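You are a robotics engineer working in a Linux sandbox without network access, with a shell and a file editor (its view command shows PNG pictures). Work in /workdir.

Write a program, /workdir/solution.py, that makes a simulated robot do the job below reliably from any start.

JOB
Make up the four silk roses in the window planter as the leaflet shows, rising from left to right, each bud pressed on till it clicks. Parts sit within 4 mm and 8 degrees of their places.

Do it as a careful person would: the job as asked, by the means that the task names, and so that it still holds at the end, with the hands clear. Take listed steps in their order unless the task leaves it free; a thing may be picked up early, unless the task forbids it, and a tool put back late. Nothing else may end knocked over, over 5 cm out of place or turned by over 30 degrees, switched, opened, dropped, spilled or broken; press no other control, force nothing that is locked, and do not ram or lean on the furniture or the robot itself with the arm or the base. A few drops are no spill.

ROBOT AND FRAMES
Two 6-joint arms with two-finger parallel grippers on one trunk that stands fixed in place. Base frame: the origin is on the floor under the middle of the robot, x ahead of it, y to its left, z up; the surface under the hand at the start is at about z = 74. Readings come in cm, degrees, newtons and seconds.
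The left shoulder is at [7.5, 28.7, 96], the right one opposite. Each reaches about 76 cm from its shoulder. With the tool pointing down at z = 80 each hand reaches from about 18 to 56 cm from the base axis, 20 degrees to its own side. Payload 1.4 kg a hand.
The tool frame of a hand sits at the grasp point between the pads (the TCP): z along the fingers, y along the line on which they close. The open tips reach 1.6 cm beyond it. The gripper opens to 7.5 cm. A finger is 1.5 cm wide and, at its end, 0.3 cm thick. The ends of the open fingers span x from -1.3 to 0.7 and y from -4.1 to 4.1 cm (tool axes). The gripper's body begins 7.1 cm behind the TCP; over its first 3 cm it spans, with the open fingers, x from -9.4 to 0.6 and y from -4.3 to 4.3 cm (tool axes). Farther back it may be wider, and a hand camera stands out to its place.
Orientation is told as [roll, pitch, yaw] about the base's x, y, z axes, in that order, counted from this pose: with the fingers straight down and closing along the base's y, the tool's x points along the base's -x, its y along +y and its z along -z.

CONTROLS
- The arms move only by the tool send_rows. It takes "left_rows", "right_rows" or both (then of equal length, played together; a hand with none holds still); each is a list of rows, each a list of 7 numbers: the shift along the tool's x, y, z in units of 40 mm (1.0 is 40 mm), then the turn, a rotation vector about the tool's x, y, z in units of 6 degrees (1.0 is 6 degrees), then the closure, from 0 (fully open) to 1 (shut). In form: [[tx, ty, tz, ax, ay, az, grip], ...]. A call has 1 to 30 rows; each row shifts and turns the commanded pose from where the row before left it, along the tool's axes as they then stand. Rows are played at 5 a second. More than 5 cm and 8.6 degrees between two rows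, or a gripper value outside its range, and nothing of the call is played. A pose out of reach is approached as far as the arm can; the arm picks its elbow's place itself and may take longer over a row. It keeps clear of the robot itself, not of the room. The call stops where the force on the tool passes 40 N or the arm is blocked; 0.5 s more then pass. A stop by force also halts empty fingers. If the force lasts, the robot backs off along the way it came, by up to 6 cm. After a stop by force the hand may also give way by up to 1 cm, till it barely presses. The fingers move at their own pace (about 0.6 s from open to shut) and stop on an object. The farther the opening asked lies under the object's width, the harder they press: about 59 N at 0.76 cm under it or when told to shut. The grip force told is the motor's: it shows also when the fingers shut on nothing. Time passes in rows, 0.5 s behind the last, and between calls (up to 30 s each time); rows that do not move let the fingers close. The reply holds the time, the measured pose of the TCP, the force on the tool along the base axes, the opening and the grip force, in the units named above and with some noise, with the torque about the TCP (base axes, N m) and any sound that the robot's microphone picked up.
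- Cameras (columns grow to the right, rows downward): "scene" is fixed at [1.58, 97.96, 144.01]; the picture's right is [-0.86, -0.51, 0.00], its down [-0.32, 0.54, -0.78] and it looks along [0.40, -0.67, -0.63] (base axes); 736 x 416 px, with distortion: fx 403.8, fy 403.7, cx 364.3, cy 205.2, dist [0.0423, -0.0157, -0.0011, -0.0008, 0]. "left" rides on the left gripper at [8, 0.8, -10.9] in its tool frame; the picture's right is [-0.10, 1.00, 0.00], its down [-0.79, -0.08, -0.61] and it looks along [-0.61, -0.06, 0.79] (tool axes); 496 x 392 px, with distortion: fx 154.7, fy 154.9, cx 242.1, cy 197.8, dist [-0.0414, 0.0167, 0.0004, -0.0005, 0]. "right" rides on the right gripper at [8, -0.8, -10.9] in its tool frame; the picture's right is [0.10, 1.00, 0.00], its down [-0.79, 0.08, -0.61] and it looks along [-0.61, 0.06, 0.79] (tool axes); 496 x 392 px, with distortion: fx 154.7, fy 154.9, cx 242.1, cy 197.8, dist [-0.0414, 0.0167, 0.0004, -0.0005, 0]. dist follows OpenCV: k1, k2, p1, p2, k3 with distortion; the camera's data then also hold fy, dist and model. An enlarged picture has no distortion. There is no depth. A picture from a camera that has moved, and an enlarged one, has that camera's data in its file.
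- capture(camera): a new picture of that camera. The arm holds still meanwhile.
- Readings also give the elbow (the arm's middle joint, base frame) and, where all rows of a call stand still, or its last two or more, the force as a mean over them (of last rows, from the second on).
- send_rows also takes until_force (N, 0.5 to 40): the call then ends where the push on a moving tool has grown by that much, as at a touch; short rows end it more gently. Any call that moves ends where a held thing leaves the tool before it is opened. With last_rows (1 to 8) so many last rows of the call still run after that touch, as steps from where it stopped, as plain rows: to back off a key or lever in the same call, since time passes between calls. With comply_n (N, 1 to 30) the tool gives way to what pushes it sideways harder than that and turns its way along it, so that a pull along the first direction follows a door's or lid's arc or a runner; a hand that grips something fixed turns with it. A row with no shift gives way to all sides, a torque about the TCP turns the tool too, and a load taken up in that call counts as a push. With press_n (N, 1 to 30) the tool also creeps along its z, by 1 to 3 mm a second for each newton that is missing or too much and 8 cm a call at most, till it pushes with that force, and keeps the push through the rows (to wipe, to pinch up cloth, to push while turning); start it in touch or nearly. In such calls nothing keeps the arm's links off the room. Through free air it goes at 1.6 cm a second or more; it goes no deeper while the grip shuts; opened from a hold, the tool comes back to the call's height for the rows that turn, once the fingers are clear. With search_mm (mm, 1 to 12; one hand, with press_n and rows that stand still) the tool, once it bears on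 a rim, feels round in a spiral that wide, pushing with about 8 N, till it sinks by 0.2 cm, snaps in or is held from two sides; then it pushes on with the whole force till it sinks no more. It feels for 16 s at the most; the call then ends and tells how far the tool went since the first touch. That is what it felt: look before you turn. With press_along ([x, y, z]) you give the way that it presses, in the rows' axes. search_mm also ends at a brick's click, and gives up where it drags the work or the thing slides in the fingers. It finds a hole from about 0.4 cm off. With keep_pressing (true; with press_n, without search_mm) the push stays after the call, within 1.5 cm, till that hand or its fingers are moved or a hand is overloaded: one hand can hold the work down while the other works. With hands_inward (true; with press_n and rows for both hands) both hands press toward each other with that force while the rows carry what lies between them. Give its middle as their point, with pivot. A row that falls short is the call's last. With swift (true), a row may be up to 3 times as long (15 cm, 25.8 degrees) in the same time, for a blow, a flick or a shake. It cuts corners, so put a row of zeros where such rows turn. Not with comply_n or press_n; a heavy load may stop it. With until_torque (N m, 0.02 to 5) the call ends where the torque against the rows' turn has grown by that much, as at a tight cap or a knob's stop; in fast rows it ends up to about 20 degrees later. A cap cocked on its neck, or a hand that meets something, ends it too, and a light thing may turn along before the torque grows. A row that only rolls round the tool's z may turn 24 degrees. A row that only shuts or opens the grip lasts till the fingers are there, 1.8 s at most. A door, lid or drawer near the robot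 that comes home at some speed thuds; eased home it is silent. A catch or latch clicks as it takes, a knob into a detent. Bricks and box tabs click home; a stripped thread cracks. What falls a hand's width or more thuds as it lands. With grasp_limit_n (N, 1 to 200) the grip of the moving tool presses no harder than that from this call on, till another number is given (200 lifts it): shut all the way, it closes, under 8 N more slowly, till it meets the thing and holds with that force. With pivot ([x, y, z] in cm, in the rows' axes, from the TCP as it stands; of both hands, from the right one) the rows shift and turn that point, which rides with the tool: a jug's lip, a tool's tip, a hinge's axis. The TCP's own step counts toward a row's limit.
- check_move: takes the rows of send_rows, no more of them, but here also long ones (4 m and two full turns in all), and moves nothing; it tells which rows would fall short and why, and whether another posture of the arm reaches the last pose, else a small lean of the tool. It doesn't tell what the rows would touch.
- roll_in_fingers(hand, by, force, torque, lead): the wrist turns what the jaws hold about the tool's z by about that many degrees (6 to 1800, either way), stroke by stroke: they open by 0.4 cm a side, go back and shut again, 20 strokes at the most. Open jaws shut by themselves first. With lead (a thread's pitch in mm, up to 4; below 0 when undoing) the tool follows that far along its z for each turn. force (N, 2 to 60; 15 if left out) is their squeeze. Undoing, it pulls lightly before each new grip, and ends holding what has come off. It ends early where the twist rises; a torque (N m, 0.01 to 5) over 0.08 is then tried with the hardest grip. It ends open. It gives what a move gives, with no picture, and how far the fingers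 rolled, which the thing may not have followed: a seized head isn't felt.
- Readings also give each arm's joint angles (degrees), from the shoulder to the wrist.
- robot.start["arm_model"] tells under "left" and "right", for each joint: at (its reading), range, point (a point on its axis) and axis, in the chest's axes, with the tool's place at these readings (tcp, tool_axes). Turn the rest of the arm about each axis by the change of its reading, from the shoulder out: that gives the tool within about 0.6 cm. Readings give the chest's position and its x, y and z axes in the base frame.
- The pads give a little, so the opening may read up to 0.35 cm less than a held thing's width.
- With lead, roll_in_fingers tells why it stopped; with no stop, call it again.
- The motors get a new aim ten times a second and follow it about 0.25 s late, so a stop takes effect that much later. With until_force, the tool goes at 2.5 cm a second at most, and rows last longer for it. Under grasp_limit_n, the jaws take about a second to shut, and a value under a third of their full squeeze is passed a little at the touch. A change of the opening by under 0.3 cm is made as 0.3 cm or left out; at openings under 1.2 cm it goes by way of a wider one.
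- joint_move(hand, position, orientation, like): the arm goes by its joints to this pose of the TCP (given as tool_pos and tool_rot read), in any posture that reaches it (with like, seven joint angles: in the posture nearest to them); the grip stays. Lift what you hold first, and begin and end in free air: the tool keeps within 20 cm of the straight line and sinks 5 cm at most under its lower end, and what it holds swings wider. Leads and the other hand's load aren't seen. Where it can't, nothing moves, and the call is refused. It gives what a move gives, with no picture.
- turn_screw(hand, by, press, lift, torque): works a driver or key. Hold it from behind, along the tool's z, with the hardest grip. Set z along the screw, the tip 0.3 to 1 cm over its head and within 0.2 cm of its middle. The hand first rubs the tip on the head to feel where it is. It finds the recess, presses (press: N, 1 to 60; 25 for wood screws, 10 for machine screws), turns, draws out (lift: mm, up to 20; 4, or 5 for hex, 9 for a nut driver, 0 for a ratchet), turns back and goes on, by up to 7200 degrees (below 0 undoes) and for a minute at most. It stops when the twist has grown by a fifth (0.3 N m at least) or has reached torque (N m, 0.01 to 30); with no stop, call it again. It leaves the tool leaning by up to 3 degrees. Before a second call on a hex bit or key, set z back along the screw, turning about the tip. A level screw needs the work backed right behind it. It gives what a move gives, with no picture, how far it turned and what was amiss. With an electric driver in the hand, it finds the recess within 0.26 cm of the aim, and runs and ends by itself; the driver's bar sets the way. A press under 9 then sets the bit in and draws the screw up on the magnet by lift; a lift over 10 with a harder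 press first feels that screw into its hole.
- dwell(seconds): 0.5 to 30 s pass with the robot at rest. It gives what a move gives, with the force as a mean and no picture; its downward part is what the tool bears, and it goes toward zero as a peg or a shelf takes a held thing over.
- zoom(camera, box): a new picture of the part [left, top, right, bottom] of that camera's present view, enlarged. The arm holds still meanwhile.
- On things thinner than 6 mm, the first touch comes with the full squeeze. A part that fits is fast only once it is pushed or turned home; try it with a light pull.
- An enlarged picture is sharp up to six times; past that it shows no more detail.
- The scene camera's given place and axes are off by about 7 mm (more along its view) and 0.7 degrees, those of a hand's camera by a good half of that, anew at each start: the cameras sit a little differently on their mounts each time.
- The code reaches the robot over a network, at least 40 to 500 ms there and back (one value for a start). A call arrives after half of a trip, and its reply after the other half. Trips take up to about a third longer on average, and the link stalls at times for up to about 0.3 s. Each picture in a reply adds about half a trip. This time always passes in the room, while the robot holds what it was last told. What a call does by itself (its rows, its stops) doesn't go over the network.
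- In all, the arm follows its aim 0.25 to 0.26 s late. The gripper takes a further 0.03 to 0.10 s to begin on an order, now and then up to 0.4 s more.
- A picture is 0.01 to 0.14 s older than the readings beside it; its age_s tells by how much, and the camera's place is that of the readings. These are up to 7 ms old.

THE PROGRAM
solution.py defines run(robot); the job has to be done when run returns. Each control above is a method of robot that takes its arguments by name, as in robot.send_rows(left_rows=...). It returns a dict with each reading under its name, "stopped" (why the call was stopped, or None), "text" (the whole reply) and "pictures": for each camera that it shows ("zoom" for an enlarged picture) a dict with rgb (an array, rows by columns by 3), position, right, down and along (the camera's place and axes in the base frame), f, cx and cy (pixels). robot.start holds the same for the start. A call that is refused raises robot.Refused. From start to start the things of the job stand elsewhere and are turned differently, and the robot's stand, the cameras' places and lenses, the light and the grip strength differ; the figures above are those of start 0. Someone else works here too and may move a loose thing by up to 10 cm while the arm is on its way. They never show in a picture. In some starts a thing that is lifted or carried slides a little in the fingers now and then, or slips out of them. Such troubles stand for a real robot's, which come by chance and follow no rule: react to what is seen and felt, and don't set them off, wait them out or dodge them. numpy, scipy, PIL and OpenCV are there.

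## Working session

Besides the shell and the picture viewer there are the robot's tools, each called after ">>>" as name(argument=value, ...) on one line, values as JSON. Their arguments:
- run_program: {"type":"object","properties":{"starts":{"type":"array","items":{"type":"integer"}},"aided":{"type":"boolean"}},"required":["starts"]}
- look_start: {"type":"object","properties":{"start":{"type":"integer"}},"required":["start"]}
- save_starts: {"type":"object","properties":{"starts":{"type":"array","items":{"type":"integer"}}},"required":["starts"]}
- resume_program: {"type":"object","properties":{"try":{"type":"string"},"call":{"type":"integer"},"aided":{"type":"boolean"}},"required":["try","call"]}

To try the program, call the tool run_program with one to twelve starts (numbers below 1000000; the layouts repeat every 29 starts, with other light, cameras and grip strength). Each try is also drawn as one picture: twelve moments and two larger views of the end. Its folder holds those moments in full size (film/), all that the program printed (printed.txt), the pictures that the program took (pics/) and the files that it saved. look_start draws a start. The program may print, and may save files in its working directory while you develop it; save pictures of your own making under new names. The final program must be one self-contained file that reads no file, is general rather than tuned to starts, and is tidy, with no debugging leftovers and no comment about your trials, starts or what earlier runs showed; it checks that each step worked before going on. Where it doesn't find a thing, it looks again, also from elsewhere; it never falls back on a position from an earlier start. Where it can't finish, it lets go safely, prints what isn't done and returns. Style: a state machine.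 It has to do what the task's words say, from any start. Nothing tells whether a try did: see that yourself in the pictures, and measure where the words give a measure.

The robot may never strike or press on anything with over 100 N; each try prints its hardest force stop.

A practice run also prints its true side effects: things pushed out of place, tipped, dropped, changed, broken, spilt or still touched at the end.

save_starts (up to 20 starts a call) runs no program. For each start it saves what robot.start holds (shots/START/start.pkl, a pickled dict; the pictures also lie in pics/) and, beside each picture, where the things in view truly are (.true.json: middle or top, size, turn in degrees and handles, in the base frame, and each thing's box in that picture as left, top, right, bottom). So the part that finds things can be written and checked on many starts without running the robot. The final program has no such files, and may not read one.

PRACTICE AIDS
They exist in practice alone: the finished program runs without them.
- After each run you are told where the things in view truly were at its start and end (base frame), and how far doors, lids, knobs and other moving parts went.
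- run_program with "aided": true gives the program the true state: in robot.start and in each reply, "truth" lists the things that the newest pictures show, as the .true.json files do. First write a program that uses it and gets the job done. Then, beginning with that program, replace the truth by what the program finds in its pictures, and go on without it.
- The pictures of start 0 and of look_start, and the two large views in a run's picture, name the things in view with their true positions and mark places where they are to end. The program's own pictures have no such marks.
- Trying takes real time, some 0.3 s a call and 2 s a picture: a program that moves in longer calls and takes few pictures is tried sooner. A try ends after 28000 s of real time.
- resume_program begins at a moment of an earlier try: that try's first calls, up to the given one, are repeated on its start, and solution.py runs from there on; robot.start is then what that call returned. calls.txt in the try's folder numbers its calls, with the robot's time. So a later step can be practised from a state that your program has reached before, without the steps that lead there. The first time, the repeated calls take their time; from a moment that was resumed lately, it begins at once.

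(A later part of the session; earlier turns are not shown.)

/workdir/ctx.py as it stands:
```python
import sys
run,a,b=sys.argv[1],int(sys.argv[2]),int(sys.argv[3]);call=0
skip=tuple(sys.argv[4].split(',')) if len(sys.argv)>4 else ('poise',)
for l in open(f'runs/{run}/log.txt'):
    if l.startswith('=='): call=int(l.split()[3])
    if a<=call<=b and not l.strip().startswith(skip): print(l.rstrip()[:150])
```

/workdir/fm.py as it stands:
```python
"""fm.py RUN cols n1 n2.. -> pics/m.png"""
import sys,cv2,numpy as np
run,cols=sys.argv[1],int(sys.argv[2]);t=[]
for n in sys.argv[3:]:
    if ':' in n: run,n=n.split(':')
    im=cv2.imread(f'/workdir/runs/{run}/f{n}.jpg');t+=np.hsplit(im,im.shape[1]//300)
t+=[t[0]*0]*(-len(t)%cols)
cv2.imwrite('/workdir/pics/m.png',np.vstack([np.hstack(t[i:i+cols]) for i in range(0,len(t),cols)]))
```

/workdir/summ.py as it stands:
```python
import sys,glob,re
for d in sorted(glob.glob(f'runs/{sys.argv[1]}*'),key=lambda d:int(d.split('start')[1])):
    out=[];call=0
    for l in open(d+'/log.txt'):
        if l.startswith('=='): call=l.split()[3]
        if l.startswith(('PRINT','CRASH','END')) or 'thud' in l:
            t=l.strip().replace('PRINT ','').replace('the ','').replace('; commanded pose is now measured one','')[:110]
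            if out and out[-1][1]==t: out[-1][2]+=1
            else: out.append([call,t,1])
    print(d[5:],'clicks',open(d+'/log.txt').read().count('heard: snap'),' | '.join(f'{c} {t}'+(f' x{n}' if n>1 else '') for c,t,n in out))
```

```bash
sleep 45; cat /tmp/t45.txt; cd /workdir; python ctx.py 021_start45 415 460 | head -80
```

```text
[61.47 28.61 74.73] [ 0.   -0.01 -1.  ] True
43.893294406517555 left [[ 0.36  0.89  0.27 61.15]
 [ 0.73 -0.45  0.52 28.  ]
 [ 0.58  0.01 -0.81 76.08]] 67.0395278930664
== CHOOSE call 425 t 818 cpu 82 done 10
choose calyx [25.68 52.9  74.7 ] tilt 0.00 left 2.97
== PICK call 425 t 818 cpu 83 done 10
planter there <0.82 8.8/10.3 d0.14 #251>
confirm <0.95 11.1/11.2 d0.17 #252> [ 0.18 -0.03  0.06]
confirm <0.95 10.8/10.9 d0.16 #253> [ 0.05 -0.01  0.03]
confirm <0.89 10.3/11.0 d0.17 #254> [ 0.02  0.07 -0.02]
at grasp [-0.06 -0.05  0.01]
gripped 3.31 [ 0.   -0.2   0.12]
 see <0.92 9.6/10.0 d0.12 #255> [-0.04 -0.08  0.04]
 measure <0.92 9.6/9.9 d0.12 #256>
hold [ 0.2  -0.2  -0.55] at [-0.51  0.1   1.4 ] 3.31
== CARRY call 435 t 836 cpu 83 done 10
carry True [40.63 16.18 89.19] [ 0. -0.  1.] [-25.47   3.18 121.48  21.81 -10.91 -11.66]
planter there <0.94 8.6/8.6 d0.07 #257>
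viewpoint right 4.26 [  9.25 -26.36   9.07]
== AIM call 439 t 851 cpu 84 done 10
 see <0.89 8.6/9.2 d0.12 #258> [-0.01  0.01 -0.01]
 see <0.67 2.4/3.2 d0.15 #259> [-0.2   0.01  0.26]
 measure <0.85 8.6/9.2 2.4/3.2 d0.02 #260>
hold [0.05 0.03 0.24] at [-0.49  0.11  1.4 ] 3.31
 pair <0.89 8.7/9.2 d0.12 #261> <0.96 13.1/13.2 d0.13 #262> [-0.01  0.   -0.  ] [-0.02  0.13  0.07] sight [ 13.48  -2.44 -13.06]
 pair <0.64 2.4/3.2 d0.15 #263> <0.94 10.7/11.0 d0.15 #264> [-0.2   0.01  0.25] [-0.08  0.11  0.31] sight [ -9.49  26.2  -15.49]
 offset [0.11 0.11 0.01] res 0.02
aim off [ 0.05  0.09 -0.02] 0.11
== THREAD call 444 t 861 cpu 84 done 10
thread -0.70 [ 0.02 -0.02 -0.02] [ 0.9 -0.8  1.2]
thread -1.30 [ 0.03 -0.03  0.09] [-0.3  0.4  1.9]
thread -2.20 [ 0.13 -0.07  0.07] [0.4 0.  0.6]
thread -3.70 [ 0.15 -0.17  0.28] [-0.4  0.2  1.5]
== RELEASE call 448 t 868 cpu 84 done 10
== CHECK call 451 t 872 cpu 84 done 10
 pair <0.91 8.7/9.0 d0.13 #265> <0.92 21.1/22.4 d0.13 #266> [ 0.04 -0.03  0.05] [-0.    0.03  0.04] sight [ 13.27  -2.4  -13.25]
 pair <0.88 7.0/7.5 d0.14 #267> <0.87 12.4/13.7 d0.14 #268> [-0.05  0.14  0.25] [-0.07  0.15  0.31] sight [ -9.54  26.14 -15.48]
 offset [-0.04  0.06  0.02] res 0.01
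 see <0.82 9.4/11.0 d0.13 #269> [ 0.03 -0.02  0.05]
 see <0.76 7.4/9.2 d0.14 #270> [-0.06  0.11  0.23]
 measure <0.82 9.6/11.2 7.6/9.3 d0.02 #271>
sits [-0.04  0.06  0.02] [-0.38 -0.29  0.99]
== CHOOSE call 453 t 872 cpu 85 done 11
choose calyx [61.47 28.61 74.73] tilt 179.51 left inf
PRINT choose: no hand can take the calyx
== RECOVER call 453 t 872 cpu 138 done 11
planter there <0.78 12.0/14.9 d0.06 #272>
planter there <0.47 4.3/8.8 d0.14 #273>
== SEARCH call 457 t 904 cpu 138 done 11
viewpoint left 7.03 [-12.02 -14.52  15.9 ]
viewpoint left 7.06 [-12.63  11.7   18.15]
viewpoint left 8.21 [-15.87  -1.06  19.03]
viewpoint left 8.63 [-9.02 17.42 15.04]
best calyx <0.73 9.6/11.2 9.2/11.5 8.3/13.7 9.9/14.1 d0.03 #274> [61.37 28.67 74.9 ] 0.08
found calyx [61.37 28.67 74.9 ] 178.57 <0.73 9.6/11.2 9.2/11.5 8.3/13.7 9.9/14.1 d0.03 #274>
```

>>> run_program(starts=[58,31,32,63,65,67,40,70,71,72,46,52])

```text
start 58: the program ran to its end; ended at 1958 s after 889 calls; force stops 0; side effects: none; picture: runs/022_start58/film.png
truly, at the start (base frame, cm): window planter middle [47.2, 25.2, 76.5], turned -91.0 degrees; short rose stem middle [50.6, 57.8, 81.4], turned -93.0 degrees; leaf sprig middle [36.5, 61.0, 77.2], turned -90.0 degrees; rose calyx middle [24.8, 14.8, 74.8], turned -109.0 degrees; yellow petal ring middle [47.3, -15.2, 75.2], turned -15.0 degrees; middle rose stem middle [51.0, 66.8, 82.4], turned -93.0 degrees; leaf sprig middle [29.6, 52.5, 75.0], turned 43.0 degrees; rose calyx middle [29.1, 44.3, 74.8], turned -94.0 degrees; pink petal ring middle [41.2, 1.7, 75.2], turned 161.0 degrees; tall rose stem middle [50.4, 53.3, 83.4], turned -93.0 degrees; leaf sprig middle [59.3, 57.5, 76.0], turned -145.0 degrees; rose calyx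 middle [57.4, 8.0, 74.8], turned 92.0 degrees; red petal ring middle [65.4, 0.5, 75.2], turned 109.0 degrees; tallest rose stem middle [50.8, 62.3, 84.4], turned -93.0 degrees; leaf sprig middle [38.1, 70.9, 76.0], turned -128.0 degrees; rose calyx middle [22.7, -9.7, 74.8], turned -5.0 degrees
truly, at the end (base frame, cm): window planter middle [47.2, 25.2, 76.5], turned -91.0 degrees; short rose stem middle [47.4, 37.2, 82.0], turned -115.0 degrees; leaf sprig middle [47.3, 29.2, 85.2], turned 138.0 degrees; rose calyx middle [47.3, 21.1, 90.0], turned -25.0 degrees; yellow petal ring middle [47.4, 37.1, 88.0], turned 69.0 degrees; middle rose stem middle [47.2, 29.2, 83.0], turned -150.0 degrees; leaf sprig middle [46.9, 13.2, 89.2], turned -41.0 degrees; rose calyx middle [47.2, 37.2, 86.0], turned 167.0 degrees; pink petal ring middle [47.3, 29.1, 90.0], turned -122.0 degrees; tall rose stem middle [47.1, 21.2, 84.0], turned -128.0 degrees; leaf sprig middle [47.1, 21.2, 87.2], turned 138.0 degrees; rose calyx middle [47.4, 29.3, 88.0], turned 57.0 degrees; red petal ring middle [47.1, 21.2, 92.0], turned 87.0 degrees; tallest rose stem middle [46.9, 13.2, 85.0], turned -154.0 degrees; leaf sprig middle [47.4, 37.1, 83.2], turned 139.0 degrees; rose calyx middle [46.9, 13.3, 92.0], turned 107.0 degrees

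start 31: the program ran to its end; ended at 1993 s after 837 calls; force stops 0; side effects: none; picture: runs/022_start31/film.png
truly, at the start (base frame, cm): window planter middle [38.8, 18.2, 76.5], turned -85.0 degrees; short rose stem middle [54.3, 50.0, 81.4], turned -119.0 degrees; leaf sprig middle [33.2, 58.7, 77.2], turned -79.0 degrees; rose calyx middle [20.1, 27.1, 74.8], turned 102.0 degrees; yellow petal ring middle [48.0, -12.8, 75.2], turned 85.0 degrees; middle rose stem middle [58.7, 57.8, 82.4], turned -119.0 degrees; leaf sprig middle [22.0, 49.6, 76.0], turned 97.0 degrees; rose calyx middle [51.7, 33.4, 74.8], turned 19.0 degrees; pink petal ring middle [37.4, -19.8, 75.2], turned -110.0 degrees; tall rose stem middle [52.1, 46.1, 83.4], turned -119.0 degrees; leaf sprig middle [37.4, 69.1, 76.0], turned -50.0 degrees; rose calyx middle [54.3, 7.0, 74.8], turned -33.0 degrees; red petal ring middle [55.8, -3.3, 75.2], turned -86.0 degrees; tallest rose stem middle [56.5, 53.9, 84.4], turned -119.0 degrees; leaf sprig middle [23.7, 46.8, 75.0], turned 136.0 degrees; rose calyx middle [51.9, 18.1, 74.8], turned -2.0 degrees
truly, at the end (base frame, cm): window planter middle [38.9, 18.2, 76.5], turned -85.0 degrees; short rose stem middle [37.9, 30.2, 82.0], turned -57.0 degrees; leaf sprig middle [38.6, 22.2, 85.2], turned 146.0 degrees; rose calyx middle [40.1, 6.2, 92.0], turned -33.0 degrees; yellow petal ring middle [37.9, 30.2, 88.0], turned 179.0 degrees; middle rose stem middle [38.5, 22.2, 83.0], turned -160.0 degrees; leaf sprig middle [39.2, 14.2, 87.2], turned -35.0 degrees; rose calyx middle [38.7, 22.3, 88.0], turned 43.0 degrees; pink petal ring middle [38.6, 22.2, 90.0], turned -54.0 degrees; tall rose stem middle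 [39.2, 14.3, 84.0], turned -141.0 degrees; leaf sprig middle [37.9, 30.2, 83.2], turned -35.0 degrees; rose calyx middle [38.1, 30.1, 86.0], turned -8.0 degrees; red petal ring middle [39.2, 14.3, 92.0], turned -54.0 degrees; tallest rose stem middle [39.9, 6.3, 85.0], turned -145.0 degrees; leaf sprig middle [40.0, 6.3, 89.2], turned 147.0 degrees; rose calyx middle [39.4, 14.3, 90.0], turned 30.0 degrees

start 32: the program ran to its end; ended at 1747 s after 783 calls; force stops 0; side effects: none; picture: runs/022_start32/film.png
truly, at the start (base frame, cm): window planter middle [41.9, 19.8, 76.5], turned -91.0 degrees; short rose stem middle [44.3, 48.6, 81.4], turned -79.0 degrees; leaf sprig middle [21.7, 62.4, 76.0], turned 111.0 degrees; rose calyx middle [18.4, -0.7, 74.8], turned 143.0 degrees; yellow petal ring middle [51.9, -1.6, 75.2], turned -78.0 degrees; middle rose stem middle [42.6, 57.5, 82.4], turned -79.0 degrees; leaf sprig middle [52.5, 28.8, 76.0], turned 89.0 degrees; rose calyx middle [20.5, 16.0, 74.8], turned -152.0 degrees; pink petal ring middle [54.9, -25.5, 75.2], turned -1.0 degrees; tall rose stem middle [45.2, 44.2, 83.4], turned -79.0 degrees; leaf sprig middle [43.0, 67.8, 76.0], turned 1.0 degrees; rose calyx middle [19.7, 6.8, 74.8], turned 111.0 degrees; red petal ring middle [22.0, -27.0, 75.2], turned -4.0 degrees; tallest rose stem middle [43.5, 53.1, 84.4], turned -79.0 degrees; leaf sprig middle [54.2, 48.1, 76.0], turned 160.0 degrees; rose calyx middle [32.4, 8.9, 74.8], turned -27.0 degrees
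truly, at the end (base frame, cm): window planter middle [41.9, 19.8, 76.5], turned -91.0 degrees; short rose stem middle [42.1, 31.7, 82.0], turned -51.0 degrees; leaf sprig middle [41.6, 7.7, 89.2], turned -41.0 degrees; rose calyx middle [41.5, 7.8, 92.0], turned 143.0 degrees; yellow petal ring middle [42.2, 31.7, 88.0], turned -114.0 degrees; leaf sprig middle [42.1, 31.7, 83.2], turned 139.0 degrees; rose calyx middle [41.7, 15.6, 90.0], turned -86.0 degrees; pink petal ring middle [42.0, 23.8, 90.0], turned 77.0 degrees; tall rose stem middle [41.7, 15.8, 84.0], turned 176.0 degrees; leaf sprig middle [41.7, 15.8, 87.2], turned -42.0 degrees; rose calyx middle [41.9, 23.6, 88.0], turned -144.0 degrees; red petal ring middle [41.7, 15.8, 92.0], turned 11.0 degrees; tallest rose stem middle [41.6, 7.7, 85.0], turned -145.0 degrees; leaf sprig middle [42.0, 23.7, 85.2], turned 140.0 degrees; rose calyx middle [42.3, 31.7, 86.0], turned -11.0 degrees; purple petal ring middle [41.6, 7.7, 94.0], turned -141.0 degrees

start 63: the program ran to its end; ended at 1484 s after 722 calls; force stops 0; side effects: none; picture: runs/022_start63/film.png
truly, at the start (base frame, cm): window planter middle [47.0, 15.5, 76.5], turned -110.0 degrees; short rose stem middle [46.2, 45.0, 81.4], turned -103.0 degrees; leaf sprig middle [46.2, 60.3, 76.0], turned -101.0 degrees; rose calyx middle [57.9, 38.9, 74.8], turned -159.0 degrees; yellow petal ring middle [59.1, -12.8, 75.2], turned -97.0 degrees; middle rose stem middle [48.2, 53.7, 82.4], turned -103.0 degrees; leaf sprig middle [31.1, 57.0, 76.0], turned -103.0 degrees; rose calyx middle [25.6, 18.2, 74.8], turned 177.0 degrees; pink petal ring middle [54.0, -32.2, 75.2], turned 2.0 degrees; tall rose stem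 middle [45.3, 40.6, 83.4], turned -103.0 degrees; leaf sprig middle [60.3, 53.9, 76.0], turned -129.0 degrees; rose calyx middle [40.6, -10.6, 74.8], turned -43.0 degrees; red petal ring middle [35.7, -37.5, 75.2], turned 120.0 degrees; tallest rose stem middle [47.2, 49.3, 84.4], turned -103.0 degrees; leaf sprig middle [27.7, 36.4, 76.0], turned -66.0 degrees; rose calyx middle [29.7, 1.7, 75.3], turned 138.0 degrees
truly, at the end (base frame, cm): window planter middle [47.0, 15.5, 76.5], turned -110.0 degrees; short rose stem middle [51.2, 26.8, 82.0], turned -94.0 degrees; leaf sprig middle [51.2, 26.8, 83.2], turned -61.0 degrees; rose calyx middle [45.6, 11.7, 90.0], turned 174.0 degrees; yellow petal ring middle [51.2, 26.7, 88.0], turned 14.0 degrees; middle rose stem middle [48.4, 19.3, 83.0], turned -127.0 degrees; leaf sprig middle [48.4, 19.3, 85.2], turned 120.0 degrees; rose calyx middle [51.2, 26.6, 86.0], turned -91.0 degrees; pink petal ring middle [48.4, 19.2, 90.0], turned 34.0 degrees; tall rose stem middle [45.7, 11.8, 84.0], turned -165.0 degrees; leaf sprig middle [45.7, 11.7, 87.2], turned 120.0 degrees; rose calyx middle [48.6, 19.2, 88.0], turned 4.0 degrees; red petal ring middle [45.7, 11.7, 92.0], turned -118.0 degrees; tallest rose stem middle [42.8, 4.2, 85.0], turned -169.0 degrees; leaf sprig middle [42.8, 4.1, 89.2], turned -62.0 degrees; rose calyx middle [42.6, 4.0, 92.0], turned -125.0 degrees

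start 65: the program ran to its end; ended at 1838 s after 851 calls; force stops 0; side effects: none; picture: runs/022_start65/film.png
truly, at the start (base frame, cm): window planter middle [47.4, 23.1, 76.5], turned -88.0 degrees; short rose stem middle [45.8, 53.2, 81.4], turned -86.0 degrees; leaf sprig middle [34.5, 61.0, 76.0], turned 161.0 degrees; rose calyx middle [28.9, 33.6, 75.3], turned 66.0 degrees; yellow petal ring middle [45.2, -0.1, 75.2], turned 130.0 degrees; middle rose stem middle [45.2, 62.2, 82.4], turned -86.0 degrees; leaf sprig middle [27.0, 40.5, 76.0], turned 127.0 degrees; rose calyx middle [35.7, 8.8, 75.1], turned 147.0 degrees; pink petal ring middle [58.9, 12.0, 75.2], turned -154.0 degrees; tall rose stem middle [46.1, 48.7, 83.4], turned -86.0 degrees; leaf sprig middle [58.0, 59.6, 76.0], turned -18.0 degrees; rose calyx middle [26.9, 7.5, 74.8], turned 93.0 degrees; red petal ring middle [39.6, -26.4, 75.2], turned 1.0 degrees; tallest rose stem middle [45.5, 57.7, 84.4], turned -86.0 degrees; leaf sprig middle [58.0, 30.2, 76.0], turned -135.0 degrees; rose calyx middle [38.2, 22.5, 74.8], turned -133.0 degrees
truly, at the end (base frame, cm): window planter middle [47.4, 23.1, 76.5], turned -88.0 degrees; short rose stem middle [46.9, 35.1, 82.0], turned -128.0 degrees; leaf sprig middle [46.9, 35.1, 83.2], turned 141.0 degrees; rose calyx middle [47.7, 11.0, 92.0], turned -156.0 degrees; yellow petal ring middle [47.0, 35.0, 88.0], turned 178.0 degrees; middle rose stem middle [47.2, 27.1, 83.0], turned -139.0 degrees; leaf sprig middle [47.8, 11.1, 89.2], turned 139.0 degrees; rose calyx middle [46.8, 35.2, 86.0], turned 132.0 degrees; pink petal ring middle [47.2, 27.1, 90.0], turned -61.0 degrees; tall rose stem middle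 [47.5, 19.1, 84.0], turned -128.0 degrees; leaf sprig middle [47.5, 19.1, 87.2], turned -39.0 degrees; rose calyx middle [47.4, 19.0, 90.0], turned -142.0 degrees; red petal ring middle [47.5, 19.1, 92.0], turned 89.0 degrees; tallest rose stem middle [47.8, 11.1, 85.0], turned -152.0 degrees; leaf sprig middle [47.3, 27.1, 85.2], turned 143.0 degrees; rose calyx middle [47.1, 27.1, 88.0], turned -164.0 degrees

start 67: the program ran to its end; ended at 1875 s after 872 calls; force stops 0; side effects: none; picture: runs/022_start67/film.png
truly, at the start (base frame, cm): window planter middle [40.2, 25.5, 76.5], turned -89.0 degrees; short rose stem middle [45.2, 51.1, 81.4], turned -89.0 degrees; leaf sprig middle [21.8, 59.8, 76.0], turned -38.0 degrees; rose calyx middle [49.2, 21.2, 74.8], turned 120.0 degrees; yellow petal ring middle [49.1, 3.2, 75.2], turned 165.0 degrees; middle rose stem middle [45.0, 60.1, 82.4], turned -89.0 degrees; leaf sprig middle [32.0, 52.3, 77.2], turned -76.0 degrees; rose calyx middle [29.5, 41.2, 74.8], turned 70.0 degrees; pink petal ring middle [40.5, -7.8, 75.2], turned 131.0 degrees; tall rose stem middle [45.3, 46.6, 83.4], turned -89.0 degrees; leaf sprig middle [34.8, 70.6, 76.0], turned -87.0 degrees; rose calyx middle [20.2, 36.5, 74.8], turned 78.0 degrees; red petal ring middle [21.0, 4.2, 75.2], turned -6.0 degrees; tallest rose stem middle [45.1, 55.6, 84.4], turned -89.0 degrees; leaf sprig middle [55.6, 54.9, 76.0], turned 84.0 degrees; rose calyx middle [53.2, 33.9, 74.8], turned -89.0 degrees
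truly, at the end (base frame, cm): window planter middle [40.2, 25.5, 76.5], turned -89.0 degrees; short rose stem middle [40.1, 37.5, 82.0], turned -46.0 degrees; leaf sprig middle [40.3, 21.4, 87.2], turned -40.0 degrees; rose calyx middle [40.0, 37.5, 86.0], turned -155.0 degrees; yellow petal ring middle [40.1, 37.5, 88.0], turned -132.0 degrees; middle rose stem middle [40.1, 29.5, 83.0], turned -151.0 degrees; leaf sprig middle [40.2, 29.5, 85.2], turned 141.0 degrees; rose calyx middle [40.4, 21.4, 90.0], turned -12.0 degrees; pink petal ring middle [40.2, 29.4, 90.0], turned -148.0 degrees; tall rose stem middle [40.2, 21.4, 84.0], turned -151.0 degrees; leaf sprig middle [40.1, 37.5, 83.2], turned 140.0 degrees; rose calyx middle [40.2, 13.3, 92.0], turned -119.0 degrees; red petal ring middle [40.2, 21.4, 92.0], turned -13.0 degrees; tallest rose stem middle [40.3, 13.5, 85.0], turned -145.0 degrees; leaf sprig middle [40.3, 13.5, 89.2], turned -39.0 degrees; rose calyx middle [40.0, 29.4, 88.0], turned -166.0 degrees

start 40: the program ran to its end; ended at 1666 s after 790 calls; force stops 0; side effects: none; picture: runs/022_start40/film.png
truly, at the start (base frame, cm): window planter middle [39.4, 7.6, 76.5], turned 87.0 degrees; short rose stem middle [45.2, 37.2, 81.4], turned -92.0 degrees; leaf sprig middle [55.1, 35.7, 76.0], turned 124.0 degrees; rose calyx middle [30.4, 16.2, 74.8], turned -99.0 degrees; yellow petal ring middle [54.3, -13.5, 75.2], turned -164.0 degrees; middle rose stem middle [45.4, 46.2, 82.4], turned -92.0 degrees; leaf sprig middle [26.8, 25.6, 76.0], turned -92.0 degrees; rose calyx middle [55.1, 21.4, 74.8], turned -1.0 degrees; pink petal ring middle [38.3, -37.7, 75.2], turned 155.0 degrees; tall rose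 stem middle [45.0, 32.7, 83.4], turned -92.0 degrees; leaf sprig middle [40.4, 44.0, 75.2], turned 23.0 degrees; rose calyx middle [21.6, 2.4, 74.8], turned -6.0 degrees; red petal ring middle [38.7, -19.7, 75.2], turned 31.0 degrees; tallest rose stem middle [45.3, 41.7, 84.4], turned -92.0 degrees; leaf sprig middle [48.0, 56.3, 76.0], turned 174.0 degrees; rose calyx middle [54.4, 11.2, 74.8], turned 85.0 degrees
truly, at the end (base frame, cm): window planter middle [39.4, 7.5, 76.5], turned 87.0 degrees; short rose stem middle [40.1, 19.5, 82.0], turned -160.0 degrees; leaf sprig middle [40.1, 19.5, 83.2], turned 136.0 degrees; rose calyx middle [38.9, -4.4, 92.0], turned 9.0 degrees; yellow petal ring middle [40.1, 19.5, 88.0], turned -106.0 degrees; middle rose stem middle [39.6, 11.5, 83.0], turned -110.0 degrees; leaf sprig middle [39.2, 3.5, 87.2], turned -45.0 degrees; pink petal ring middle [39.7, 11.6, 90.0], turned -78.0 degrees; tall rose stem middle [39.2, 3.6, 84.0], turned -126.0 degrees; leaf sprig middle [38.7, -4.4, 89.2], turned -45.0 degrees; rose calyx middle [39.0, 3.5, 90.0], turned -172.0 degrees; red petal ring middle [39.2, 3.5, 92.0], turned 124.0 degrees; tallest rose stem middle [38.7, -4.4, 85.0], turned -149.0 degrees; leaf sprig middle [39.6, 11.5, 85.2], turned 138.0 degrees; rose calyx middle [39.6, 11.7, 88.0], turned 117.0 degrees; purple petal ring middle [38.8, -4.4, 94.0], turned -178.0 degrees

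start 70: the program ran to its end; ended at 1528 s after 729 calls; force stops 0; side effects: none; picture: runs/022_start70/film.png
truly, at the start (base frame, cm): window planter middle [43.4, 31.2, 76.5], turned -90.0 degrees; short rose stem middle [41.6, 59.5, 81.4], turned -99.0 degrees; leaf sprig middle [26.0, 62.2, 76.0], turned 134.0 degrees; rose calyx middle [24.0, 45.7, 74.8], turned 135.0 degrees; yellow petal ring middle [41.2, -16.9, 75.2], turned -104.0 degrees; middle rose stem middle [43.0, 68.3, 82.4], turned -99.0 degrees; leaf sprig middle [30.3, 78.8, 76.0], turned -179.0 degrees; rose calyx middle [25.6, 25.3, 74.8], turned -96.0 degrees; pink petal ring middle [25.8, -20.4, 75.2], turned 171.0 degrees; tall rose stem middle [40.8, 55.0, 83.4], turned -99.0 degrees; leaf sprig middle [24.3, 52.3, 76.0], turned 90.0 degrees; rose calyx middle [43.3, 3.2, 74.8], turned -73.0 degrees; red petal ring middle [50.3, 5.0, 75.2], turned 11.0 degrees; tallest rose stem middle [42.3, 63.9, 84.4], turned -99.0 degrees; leaf sprig middle [50.6, 38.9, 76.0], turned -2.0 degrees; rose calyx middle [53.0, 21.7, 74.8], turned 38.0 degrees
truly, at the end (base frame, cm): window planter middle [43.4, 31.2, 76.5], turned -90.0 degrees; leaf sprig middle [43.6, 43.1, 83.2], turned 137.0 degrees; rose calyx middle [43.6, 27.2, 90.0], turned 12.0 degrees; yellow petal ring middle [43.5, 43.1, 88.0], turned -14.0 degrees; middle rose stem middle [43.5, 35.2, 83.0], turned -73.0 degrees; leaf sprig middle [43.5, 35.2, 85.2], turned 140.0 degrees; rose calyx middle [43.2, 19.2, 92.0], turned 144.0 degrees; pink petal ring middle [43.5, 35.2, 90.0], turned -117.0 degrees; tall rose stem middle [43.3, 27.2, 84.0], turned -166.0 degrees; leaf sprig middle [43.4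, 27.1, 87.2], turned -39.0 degrees; rose calyx middle [43.6, 35.1, 88.0], turned -48.0 degrees; red petal ring middle [43.4, 27.1, 92.0], turned 42.0 degrees; tallest rose stem middle [43.3, 19.1, 85.0], turned -163.0 degrees; leaf sprig middle [43.4, 19.1, 89.2], turned -41.0 degrees; rose calyx middle [43.7, 43.1, 86.0], turned -3.0 degrees; purple petal ring middle [43.4, 19.1, 94.0], turned 118.0 degrees

start 71: the program ran to its end; ended at 1751 s after 828 calls; force stops 0; side effects: none; picture: runs/022_start71/film.png
truly, at the start (base frame, cm): window planter middle [51.0, 23.1, 76.5], turned -88.0 degrees; short rose stem middle [44.9, 48.0, 81.4], turned -92.0 degrees; leaf sprig middle [34.5, 27.6, 76.0], turned -148.0 degrees; rose calyx middle [20.2, 16.4, 74.8], turned -26.0 degrees; yellow petal ring middle [48.6, -1.8, 75.2], turned -34.0 degrees; middle rose stem middle [45.3, 57.0, 82.4], turned -92.0 degrees; leaf sprig middle [23.6, 45.0, 76.0], turned 26.0 degrees; rose calyx middle [39.2, 11.7, 74.8], turned 104.0 degrees; pink petal ring middle [42.5, -16.2, 75.2], turned 117.0 degrees; tall rose stem middle [44.8, 43.5, 83.4], turned -92.0 degrees; leaf sprig middle [33.5, 53.4, 77.2], turned -80.0 degrees; rose calyx middle [28.7, 12.3, 76.0], turned 48.0 degrees; red petal ring middle [53.6, -21.8, 75.2], turned -151.0 degrees; tallest rose stem middle [45.1, 52.5, 84.4], turned -92.0 degrees; leaf sprig middle [50.1, 65.0, 76.0], turned 128.0 degrees; rose calyx middle [22.1, 5.6, 74.8], turned -60.0 degrees
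truly, at the end (base frame, cm): window planter middle [51.0, 23.1, 76.5], turned -88.0 degrees; short rose stem middle [50.7, 35.1, 82.0], turned -97.0 degrees; leaf sprig middle [50.9, 27.1, 85.2], turned 142.0 degrees; rose calyx middle [50.9, 26.9, 88.0], turned -94.0 degrees; yellow petal ring middle [50.7, 35.1, 88.0], turned 11.0 degrees; middle rose stem middle [50.9, 27.1, 83.0], turned -110.0 degrees; leaf sprig middle [51.4, 11.1, 89.2], turned -39.0 degrees; rose calyx middle [50.6, 35.2, 86.0], turned 134.0 degrees; pink petal ring middle [50.9, 27.0, 90.0], turned 167.0 degrees; tall rose stem middle [51.2, 19.1, 84.0], turned -122.0 degrees; leaf sprig middle [50.7, 35.0, 83.2], turned -38.0 degrees; rose calyx middle [51.4, 11.3, 92.0], turned 111.0 degrees; red petal ring middle [51.2, 19.1, 92.0], turned -144.0 degrees; tallest rose stem middle [51.4, 11.1, 85.0], turned -135.0 degrees; leaf sprig middle [51.2, 19.0, 87.2], turned 141.0 degrees; rose calyx middle [51.1, 19.0, 90.0], turned -143.0 degrees

start 72: the program ran to its end; ended at 1862 s after 836 calls; force stops 0; side effects: none; picture: runs/022_start72/film.png
truly, at the start (base frame, cm): window planter middle [42.8, 30.3, 76.5], turned -117.0 degrees; short rose stem middle [52.7, 60.5, 81.4], turned -65.0 degrees; leaf sprig middle [37.0, 69.1, 77.2], turned -42.0 degrees; rose calyx middle [24.3, 55.8, 74.8], turned 5.0 degrees; yellow petal ring middle [48.1, -0.7, 75.2], turned -59.0 degrees; middle rose stem middle [48.9, 68.7, 82.4], turned -65.0 degrees; leaf sprig middle [23.4, 62.4, 76.0], turned -70.0 degrees; rose calyx middle [22.4, 32.6, 74.8], turned -135.0 degrees; pink petal ring middle [48.8, 8.8, 75.2], turned -56.0 degrees; tall rose stem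 middle [54.7, 56.5, 83.4], turned -65.0 degrees; leaf sprig middle [23.7, 72.2, 76.0], turned 162.0 degrees; rose calyx middle [19.2, 10.6, 74.8], turned -54.0 degrees; red petal ring middle [21.0, -1.0, 75.2], turned 149.0 degrees; tallest rose stem middle [50.8, 64.6, 84.4], turned -65.0 degrees; leaf sprig middle [19.3, 47.1, 76.0], turned 10.0 degrees; rose calyx middle [24.1, 24.9, 76.0], turned -146.0 degrees
truly, at the end (base frame, cm): window planter middle [42.8, 30.3, 76.5], turned -117.0 degrees; leaf sprig middle [48.2, 41.0, 83.2], turned -66.0 degrees; rose calyx middle [44.7, 33.7, 88.0], turned -86.0 degrees; yellow petal ring middle [48.2, 41.0, 88.0], turned 19.0 degrees; leaf sprig middle [41.0, 26.7, 87.2], turned -63.0 degrees; rose calyx middle [37.4, 19.7, 92.0], turned 105.0 degrees; pink petal ring middle [44.7, 33.9, 90.0], turned -26.0 degrees; tall rose stem middle [41.0, 26.7, 84.0], turned -72.0 degrees; leaf sprig middle [44.7, 33.9, 85.2], turned 114.0 degrees; rose calyx middle [41.1, 26.6, 90.0], turned -24.0 degrees; red petal ring middle [41.0, 26.7, 92.0], turned -43.0 degrees; tallest rose stem middle [37.4, 19.6, 85.0], turned -152.0 degrees; leaf sprig middle [37.4, 19.6, 89.2], turned -67.0 degrees; rose calyx middle [48.1, 40.8, 86.0], turned -131.0 degrees; purple petal ring middle [37.4, 19.7, 94.0], turned 126.0 degrees; yellow rose bud middle [48.2, 41.0, 89.2], turned 27.0 degrees

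start 46: the program ran to its end; ended at 1803 s after 862 calls; force stops 0; side effects: none; picture: runs/022_start46/film.png
truly, at the start (base frame, cm): window planter middle [38.9, 22.3, 76.5], turned -92.0 degrees; short rose stem middle [50.4, 44.6, 81.4], turned -83.0 degrees; leaf sprig middle [34.9, 67.2, 76.0], turned -172.0 degrees; rose calyx middle [22.2, 30.1, 74.8], turned -1.0 degrees; yellow petal ring middle [27.3, -30.2, 75.2], turned 85.0 degrees; middle rose stem middle [49.3, 53.5, 82.4], turned -83.0 degrees; leaf sprig middle [23.2, 62.8, 76.0], turned -74.0 degrees; rose calyx middle [22.3, 36.6, 74.8], turned -168.0 degrees; pink petal ring middle [44.8, -1.1, 75.2], turned -42.0 degrees; tall rose stem middle [50.9, 40.1, 83.4], turned -83.0 degrees; leaf sprig middle [40.1, 57.9, 76.0], turned -178.0 degrees; rose calyx middle [51.2, 10.4, 74.8], turned -100.0 degrees; red petal ring middle [57.9, -27.8, 75.2], turned -30.0 degrees; tallest rose stem middle [49.8, 49.0, 84.4], turned -83.0 degrees; leaf sprig middle [22.0, 43.1, 76.0], turned -82.0 degrees; rose calyx middle [50.3, 21.2, 74.8], turned -116.0 degrees
truly, at the end (base frame, cm): window planter middle [38.9, 22.3, 76.5], turned -92.0 degrees; short rose stem middle [39.4, 34.3, 82.0], turned -151.0 degrees; leaf sprig middle [39.1, 26.3, 85.2], turned 139.0 degrees; rose calyx middle [38.3, 10.6, 92.0], turned 58.0 degrees; yellow petal ring middle [39.4, 34.2, 88.0], turned -124.0 degrees; leaf sprig middle [38.8, 18.2, 87.2], turned 136.0 degrees; rose calyx middle [38.7, 18.0, 90.0], turned -111.0 degrees; pink petal ring middle [39.1, 26.3, 90.0], turned 10.0 degrees; tall rose stem middle [38.7, 18.2, 84.0], turned -152.0 degrees; leaf sprig middle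 [39.4, 34.3, 83.2], turned 137.0 degrees; rose calyx middle [39.0, 26.1, 88.0], turned -109.0 degrees; red petal ring middle [38.7, 18.2, 92.0], turned 14.0 degrees; tallest rose stem middle [38.3, 10.4, 85.0], turned -117.0 degrees; leaf sprig middle [38.2, 10.5, 89.2], turned -42.0 degrees; purple petal ring middle [38.2, 10.5, 94.0], turned -174.0 degrees; yellow rose bud middle [39.4, 34.3, 89.2], turned -20.0 degrees

start 52: the program ran to its end; ended at 1451 s after 712 calls; force stops 0; side effects: none; picture: runs/022_start52/film.png
truly, at the start (base frame, cm): window planter middle [47.6, 21.1, 76.5], turned -87.0 degrees; short rose stem middle [48.4, 48.7, 81.4], turned -84.0 degrees; leaf sprig middle [33.8, 71.2, 76.0], turned -121.0 degrees; rose calyx middle [57.7, 48.5, 74.8], turned -117.0 degrees; yellow petal ring middle [50.3, -1.8, 75.2], turned -56.0 degrees; middle rose stem middle [47.5, 57.6, 82.4], turned -84.0 degrees; leaf sprig middle [26.9, 49.7, 76.0], turned -115.0 degrees; rose calyx middle [35.1, 38.0, 74.8], turned -110.0 degrees; pink petal ring middle [52.3, -10.5, 75.2], turned 0.0 degrees; tall rose stem middle [48.9, 44.2, 83.4], turned -84.0 degrees; leaf sprig middle [29.0, 65.4, 76.0], turned 94.0 degrees; red petal ring middle [46.2, -23.4, 75.2], turned -126.0 degrees; tallest rose stem middle [47.9, 53.1, 84.4], turned -84.0 degrees; leaf sprig middle [50.2, 70.4, 76.0], turned -74.0 degrees; rose calyx middle [57.5, 29.9, 74.8], turned -141.0 degrees; purple petal ring middle [69.8, 1.1, 75.2], turned -168.0 degrees
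truly, at the end (base frame, cm): window planter middle [47.6, 21.1, 76.5], turned -87.0 degrees; short rose stem middle [46.9, 33.0, 82.0], turned -122.0 degrees; leaf sprig middle [46.9, 33.0, 83.2], turned 142.0 degrees; rose calyx middle [47.3, 24.9, 88.0], turned -130.0 degrees; yellow petal ring middle [47.0, 33.0, 88.0], turned -8.0 degrees; leaf sprig middle [47.9, 17.0, 87.2], turned 143.0 degrees; rose calyx middle [48.2, 9.0, 92.0], turned -152.0 degrees; pink petal ring middle [47.4, 25.0, 90.0], turned 38.0 degrees; tall rose stem middle [47.8, 17.0, 84.0], turned -123.0 degrees; leaf sprig middle [47.5, 25.1, 85.2], turned -37.0 degrees; rose calyx middle [48.0, 17.2, 90.0], turned 41.0 degrees; red petal ring middle [47.8, 17.0, 92.0], turned -139.0 degrees; tallest rose stem middle [48.3, 9.1, 85.0], turned -135.0 degrees; leaf sprig middle [48.2, 9.1, 89.2], turned 143.0 degrees; rose calyx middle [47.0, 32.9, 86.0], turned -80.0 degrees; purple petal ring middle [48.3, 9.1, 94.0], turned -152.0 degrees
```

```bash
cd /workdir; python summ.py 022; for d in runs/022_*; do echo $d $(grep -c "SOUND heard: snap" $d/log.txt) $(grep SOUND $d/log.txt | grep -vc "heard: snap$") $(tail -1 $d/printed.txt); done
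```

```text
022_start31 clicks 4 129 check: short stem doesn't show on its seat | 164 thread: middle stem is caught 2.1 cm above its seat | 182 aim: middle stem doesn't show in hand x2 | 203 SOUND heard: thud | 272 pick: fingers have missed middle stem | 835 All four roses are made up. | 835 END done 20 t 1992.40 cpu 249.69
022_start32 clicks 4 136 check: middle stem doesn't show on its seat | 379 thread: calyx is caught 3.4 cm above its seat | 698 thread: red bud is caught 1.1 cm above its seat | 781 All four roses are made up. | 781 END done 20 t 1746.40 cpu 232.64
022_start40 clicks 4 398 aim: calyx doesn't show in hand | 646 thread: pink bud is caught 1.0 cm above its seat | 788 All four roses are made up. | 788 END done 20 t 1665.50 cpu 183.70
022_start46 clicks 4 412 pick: hand doesn't get down to calyx | 431 pick: fingers have missed calyx | 481 pick: calyx is no longer where it was | 860 All four roses are made up. | 860 END done 20 t 1803.40 cpu 209.07
022_start52 clicks 4 710 All four roses are made up. | 710 END done 20 t 1450.50 cpu 164.99
022_start58 clicks 4 346 pick: calyx is no longer where it was | 414 aim: calyx doesn't show in hand | 629 pick: yellow bud is no longer where it was | 854 thread: yellow bud is caught 1.1 cm above its seat | 887 All four roses are made up. | 887 END done 20 t 1957.80 cpu 275.23
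022_start63 clicks 4 720 All four roses are made up. | 720 END done 20 t 1483.60 cpu 128.97
022_start65 clicks 4 139 check: middle stem doesn't show on its seat | 174 check: tall stem doesn't show on its seat | 362 aim: calyx doesn't show in hand | 444 pick: calyx doesn't show in hand | 460 set_down: calyx has not stayed as it was set down | 580 pick: hand doesn't get down to red petal ring | 849 All four roses are made up. | 849 END done 20 t 1837.80 cpu 236.77
022_start67 clicks 4 110 check: short stem doesn't show on its seat x3 | 695 thread: pink bud is caught 1.0 cm above its seat | 870 All four roses are made up. | 870 END done 20 t 1874.70 cpu 206.41
022_start70 clicks 4 127 aim: middle stem doesn't show in hand | 151 check: middle stem doesn't show on its seat | 455 aim: place for calyx doesn't show | 727 All four roses are made up. | 727 END done 20 t 1527.70 cpu 127.19
022_start71 clicks 4 321 pick: fingers have missed calyx | 730 thread: pink bud is caught 1.2 cm above its seat | 826 All four roses are made up. | 826 END done 20 t 1750.50 cpu 224.63
022_start72 clicks 4 315 pick: hand doesn't get down to leaf sprig | 363 pick: fingers have missed calyx | 422 pick: calyx is no longer where it was | 774 thread: red bud is caught 1.1 cm above its seat | 834 All four roses are made up. | 834 END done 20 t 1862.10 cpu 183.93
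runs/022_start31 4 1
runs/022_start32 4 0
runs/022_start40 4 0
runs/022_start46 4 0
runs/022_start52 4 0
runs/022_start58 4 0
runs/022_start63 4 0
runs/022_start65 4 0
runs/022_start67 4 0
runs/022_start70 4 0
runs/022_start71 4 0
runs/022_start72 4 0
```

View /workdir/runs/022_start31/film.png

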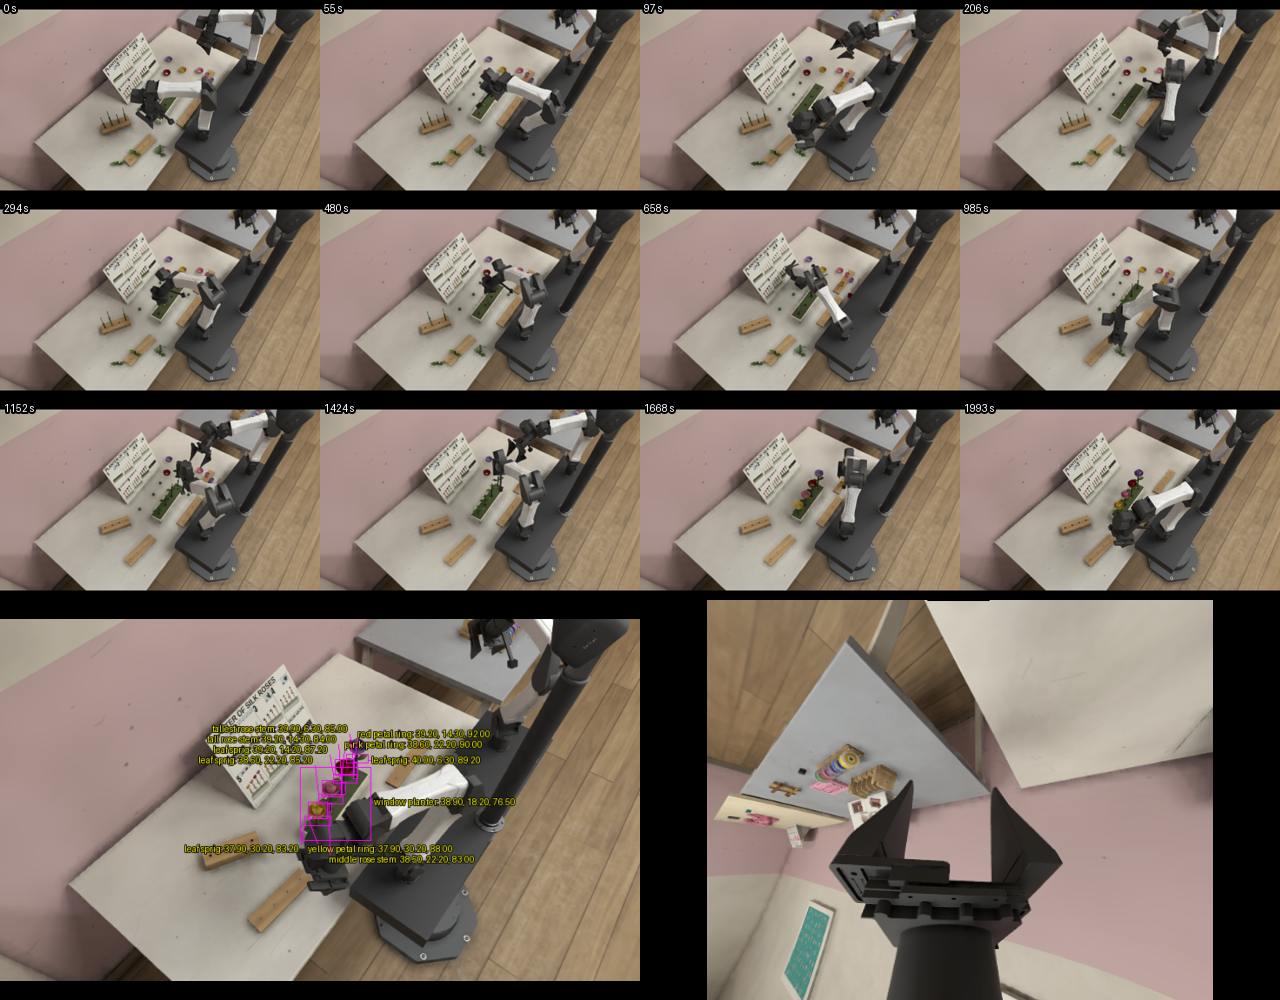

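```bash
cd /workdir; python ctx.py 022_start31 120 210 | cut -c1-220
```

```text
== THREAD call 122 t 266 cpu 74 done 0
thread -0.70 [-0.04  0.07 -0.  ] [ 0.7 -0.5  0.5]
thread -1.30 [-0.04  0.1  -0.09] [0.5 0.5 1.4]
thread -2.20 [-0.    0.1   0.02] [0.7 0.1 2. ]
thread -3.90 [0.   0.06 0.09] [-0.1  0.4  2.9]
== RELEASE call 126 t 274 cpu 74 done 0
== CHECK call 129 t 279 cpu 74 done 0
 pair <0.93 12.3/12.7 d0.14 #40> <0.87 3.9/3.9 d0.14 #41> [-0.18  0.08 -0.04] [-0.11  0.15  0.05] sight [  9.81   9.31 -17.  ]
 pair <0.90 19.4/21.0 d0.15 #42> <0.44 1.4/2.7 d0.15 #43> [-0.44 -0.11  0.1 ] [1.04 0.72 1.45] sight [-6.02 23.47 -7.35]
 offset [1.26 1.15 0.29] res 0.59
 see <0.90 12.8/13.7 d0.14 #44> [-0.15  0.11  0.03]
 see <0.90 19.8/21.4 d0.15 #45> [-0.32 -0.09  0.07]
 measure <0.92 12.3/13.1 19.6/21.2 d0.05 #46>
sits None [-0.09  0.02  0.04]
PRINT check: the short stem doesn't show on its seat
== RECOVER call 131 t 279 cpu 74 done 0
== CHECK call 134 t 284 cpu 75 done 0
viewpoint right 7.46 [  9.56 -24.52   8.33]
 pair <0.92 12.8/13.4 d0.14 #47> <0.88 4.0/4.0 d0.14 #48> [-0.16  0.02 -0.08] [-0.12  0.06  0.04] sight [  9.89   9.4  -17.33]
 pair <0.87 16.1/17.9 d0.15 #49> <0.81 2.2/2.2 d0.15 #50> [-0.08 -0.04 -0.  ] [-0.09  0.    0.14] sight [-9.35 24.67 -9.09]
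 offset [0.01 0.   0.17] res 0.00
 see <0.91 13.7/14.6 d0.14 #51> [-0.13  0.04 -0.02]
 see <0.88 16.2/17.9 d0.15 #52> [ 0.02 -0.   -0.  ]
 measure <0.91 13.2/13.9 16.2/17.8 d0.04 #53>
sits [0.01 0.   0.17] [-0.18  0.08  0.08]
== CHOOSE call 137 t 286 cpu 75 done 1
choose middle stem [58.61 58.2  82.31] tilt 0.11 left 1.56
== PICK call 137 t 286 cpu 76 done 1
planter there <0.00 0.0/0.0 d0.15 #54>
confirm <0.80 24.0/29.3 d0.20 #55> [-0.05 -0.11 -0.01]
confirm <0.80 24.1/29.9 d0.21 #56> [ 0.   -0.05  0.03]
confirm <0.64 19.9/30.5 d0.24 #57> [-0.02  0.02 -0.02]
at grasp [-0.01  0.06 -0.29]
confirm <0.63 19.8/30.8 d0.24 #58> [ 0.    0.05 -0.01]
at grasp [-0.02  0.   -0.46]
confirm <0.66 20.5/30.6 d0.24 #59> [-0.04  0.02 -0.02]
at grasp [-0.02 -0.06 -0.23]
gripped 0.32 [ 0.44 -0.13  0.32]
 see <0.98 20.7/20.7 d0.14 #60> [ 0.04 -0.06  0.05]
 measure <0.98 20.7/20.7 d0.14 #61>
hold [ 0.4  -0.72 -0.34] at [-0.72  0.08  0.44] 0.32
== CARRY call 156 t 333 cpu 76 done 1
carry True [38.23 22.29 75.46] [0. 0. 1.] [-26.37   6.46 129.05  22.98 -37.68 -57.63]
planter there <0.94 9.9/9.9 d0.11 #62>
viewpoint right 7.64 [ 11.99 -18.45   6.33]
== AIM call 160 t 352 cpu 77 done 1
 see <0.97 16.8/16.8 d0.14 #63> [ 0.02 -0.03 -0.01]
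 see <0.96 14.9/15.1 d0.15 #64> [-0.27 -0.16  0.19]
 measure <0.98 16.9/17.0 15.2/15.2 d0.04 #65>
hold [ 0.01  0.48 -0.  ] at [-0.74  0.05  0.47] 0.32
 pair <0.97 16.9/17.0 d0.14 #66> <0.89 4.5/4.5 d0.14 #67> [ 0.  0. -0.] [0.   0.14 0.04] sight [ 12.22   7.67 -16.04]
 pair <0.97 15.2/15.2 d0.15 #68> <0.80 4.2/4.7 d0.15 #69> [-0.27 -0.16  0.18] [-0.25 -0.03  0.31] sight [-12.15  18.35  -7.28]
 offset [0.01 0.14 0.09] res 0.02
aim off [0.15 0.09 0.18] 0.40
== THREAD call 164 t 360 cpu 77 done 1
thread -0.70 [ 0.04 -0.05  0.06] [0.2 0.2 0.9]
thread -1.30 [-0.04 -0.01 -0.11] [-0.5  1.   0.5]
thread -2.20 [0.27 0.06 0.74] [-1.1 -1.   7. ]
 tremble [0.3  0.16 0.77] [-0.8  0.6  3.8]
thread -3.90 [1.12 0.63 2.4 ] [-5.5 -1.3 14.9]
 tremble [1.2  0.71 2.4 ] [-6.3 -0.2 11.3]
PRINT thread: the middle stem is caught 2.1 cm above its seat
== RECOVER call 170 t 376 cpu 77 done 1
planter there <0.92 12.2/12.8 d0.07 #70>
planter there <0.69 10.1/14.0 d0.12 #71>
== CARRY call 175 t 380 cpu 78 done 1
carry True [38.23 22.29 75.46] [0. 0. 1.] [-26.62   6.31 129.43  22.58 -38.17 -57.7 ]
planter there <0.93 9.6/9.8 d0.11 #72>
viewpoint right 9.83 [  3.64 -29.29  14.25]
== AIM call 182 t 409 cpu 78 done 1
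 see <0.68 15.3/21.8 d0.15 #73> [-0.15 -0.06 -0.23]
 see <0.35 6.9/18.9 d0.15 #74> [-0.73 -0.1  -0.06]
PRINT aim: the middle stem doesn't show in the hand
== RECOVER call 184 t 409 cpu 79 done 1
planter there <0.80 11.0/13.3 d0.07 #75>
planter there <0.71 8.5/11.5 d0.12 #76>
== CARRY call 188 t 412 cpu 79 done 1
carry True [38.23 22.29 75.46] [0. 0. 1.] [-26.62   6.31 129.43  22.58 -38.17 -57.7 ]
planter there <0.87 10.1/11.1 d0.10 #77>
viewpoint right 11.54 [ -6.86 -27.99  11.01]
== AIM call 195 t 440 cpu 80 done 1
 see <0.66 14.6/21.6 d0.15 #78> [-0.09 -0.02 -0.05]
 see <0.39 7.6/18.8 d0.15 #79> [-0.84  0.16 -0.3 ]
PRINT aim: the middle stem doesn't show in the hand
== RECOVER call 197 t 440 cpu 80 done 1
planter there <0.84 12.7/14.6 d0.07 #80>
planter there <0.74 9.0/11.8 d0.12 #81>
== CARRY call 201 t 443 cpu 80 done 1
carry False [ 44.13 -10.23  77.03] [0.31 0.95 0.  ] [-17.11  65.15  71.53  36.27  46.33 -92.08]
== SET_DOWN call 203 t 485 cpu 132 done 1
down -0.30 0.04 [-1.4  1.   0.6]
down -0.60 0.19 [-1.3  1.2  1.1]
down -0.90 0.48 [-2.3  0.   2.8]
SOUND heard: thud
confirm <0.70 12.7/17.7 d0.19 #82> [-0.27  0.01 -0.02]
```

```bash
cd /workdir; python fm.py 022_start31 6 43 63 64 67 69 73 74 78 79 82
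```

```text
(no output)
```

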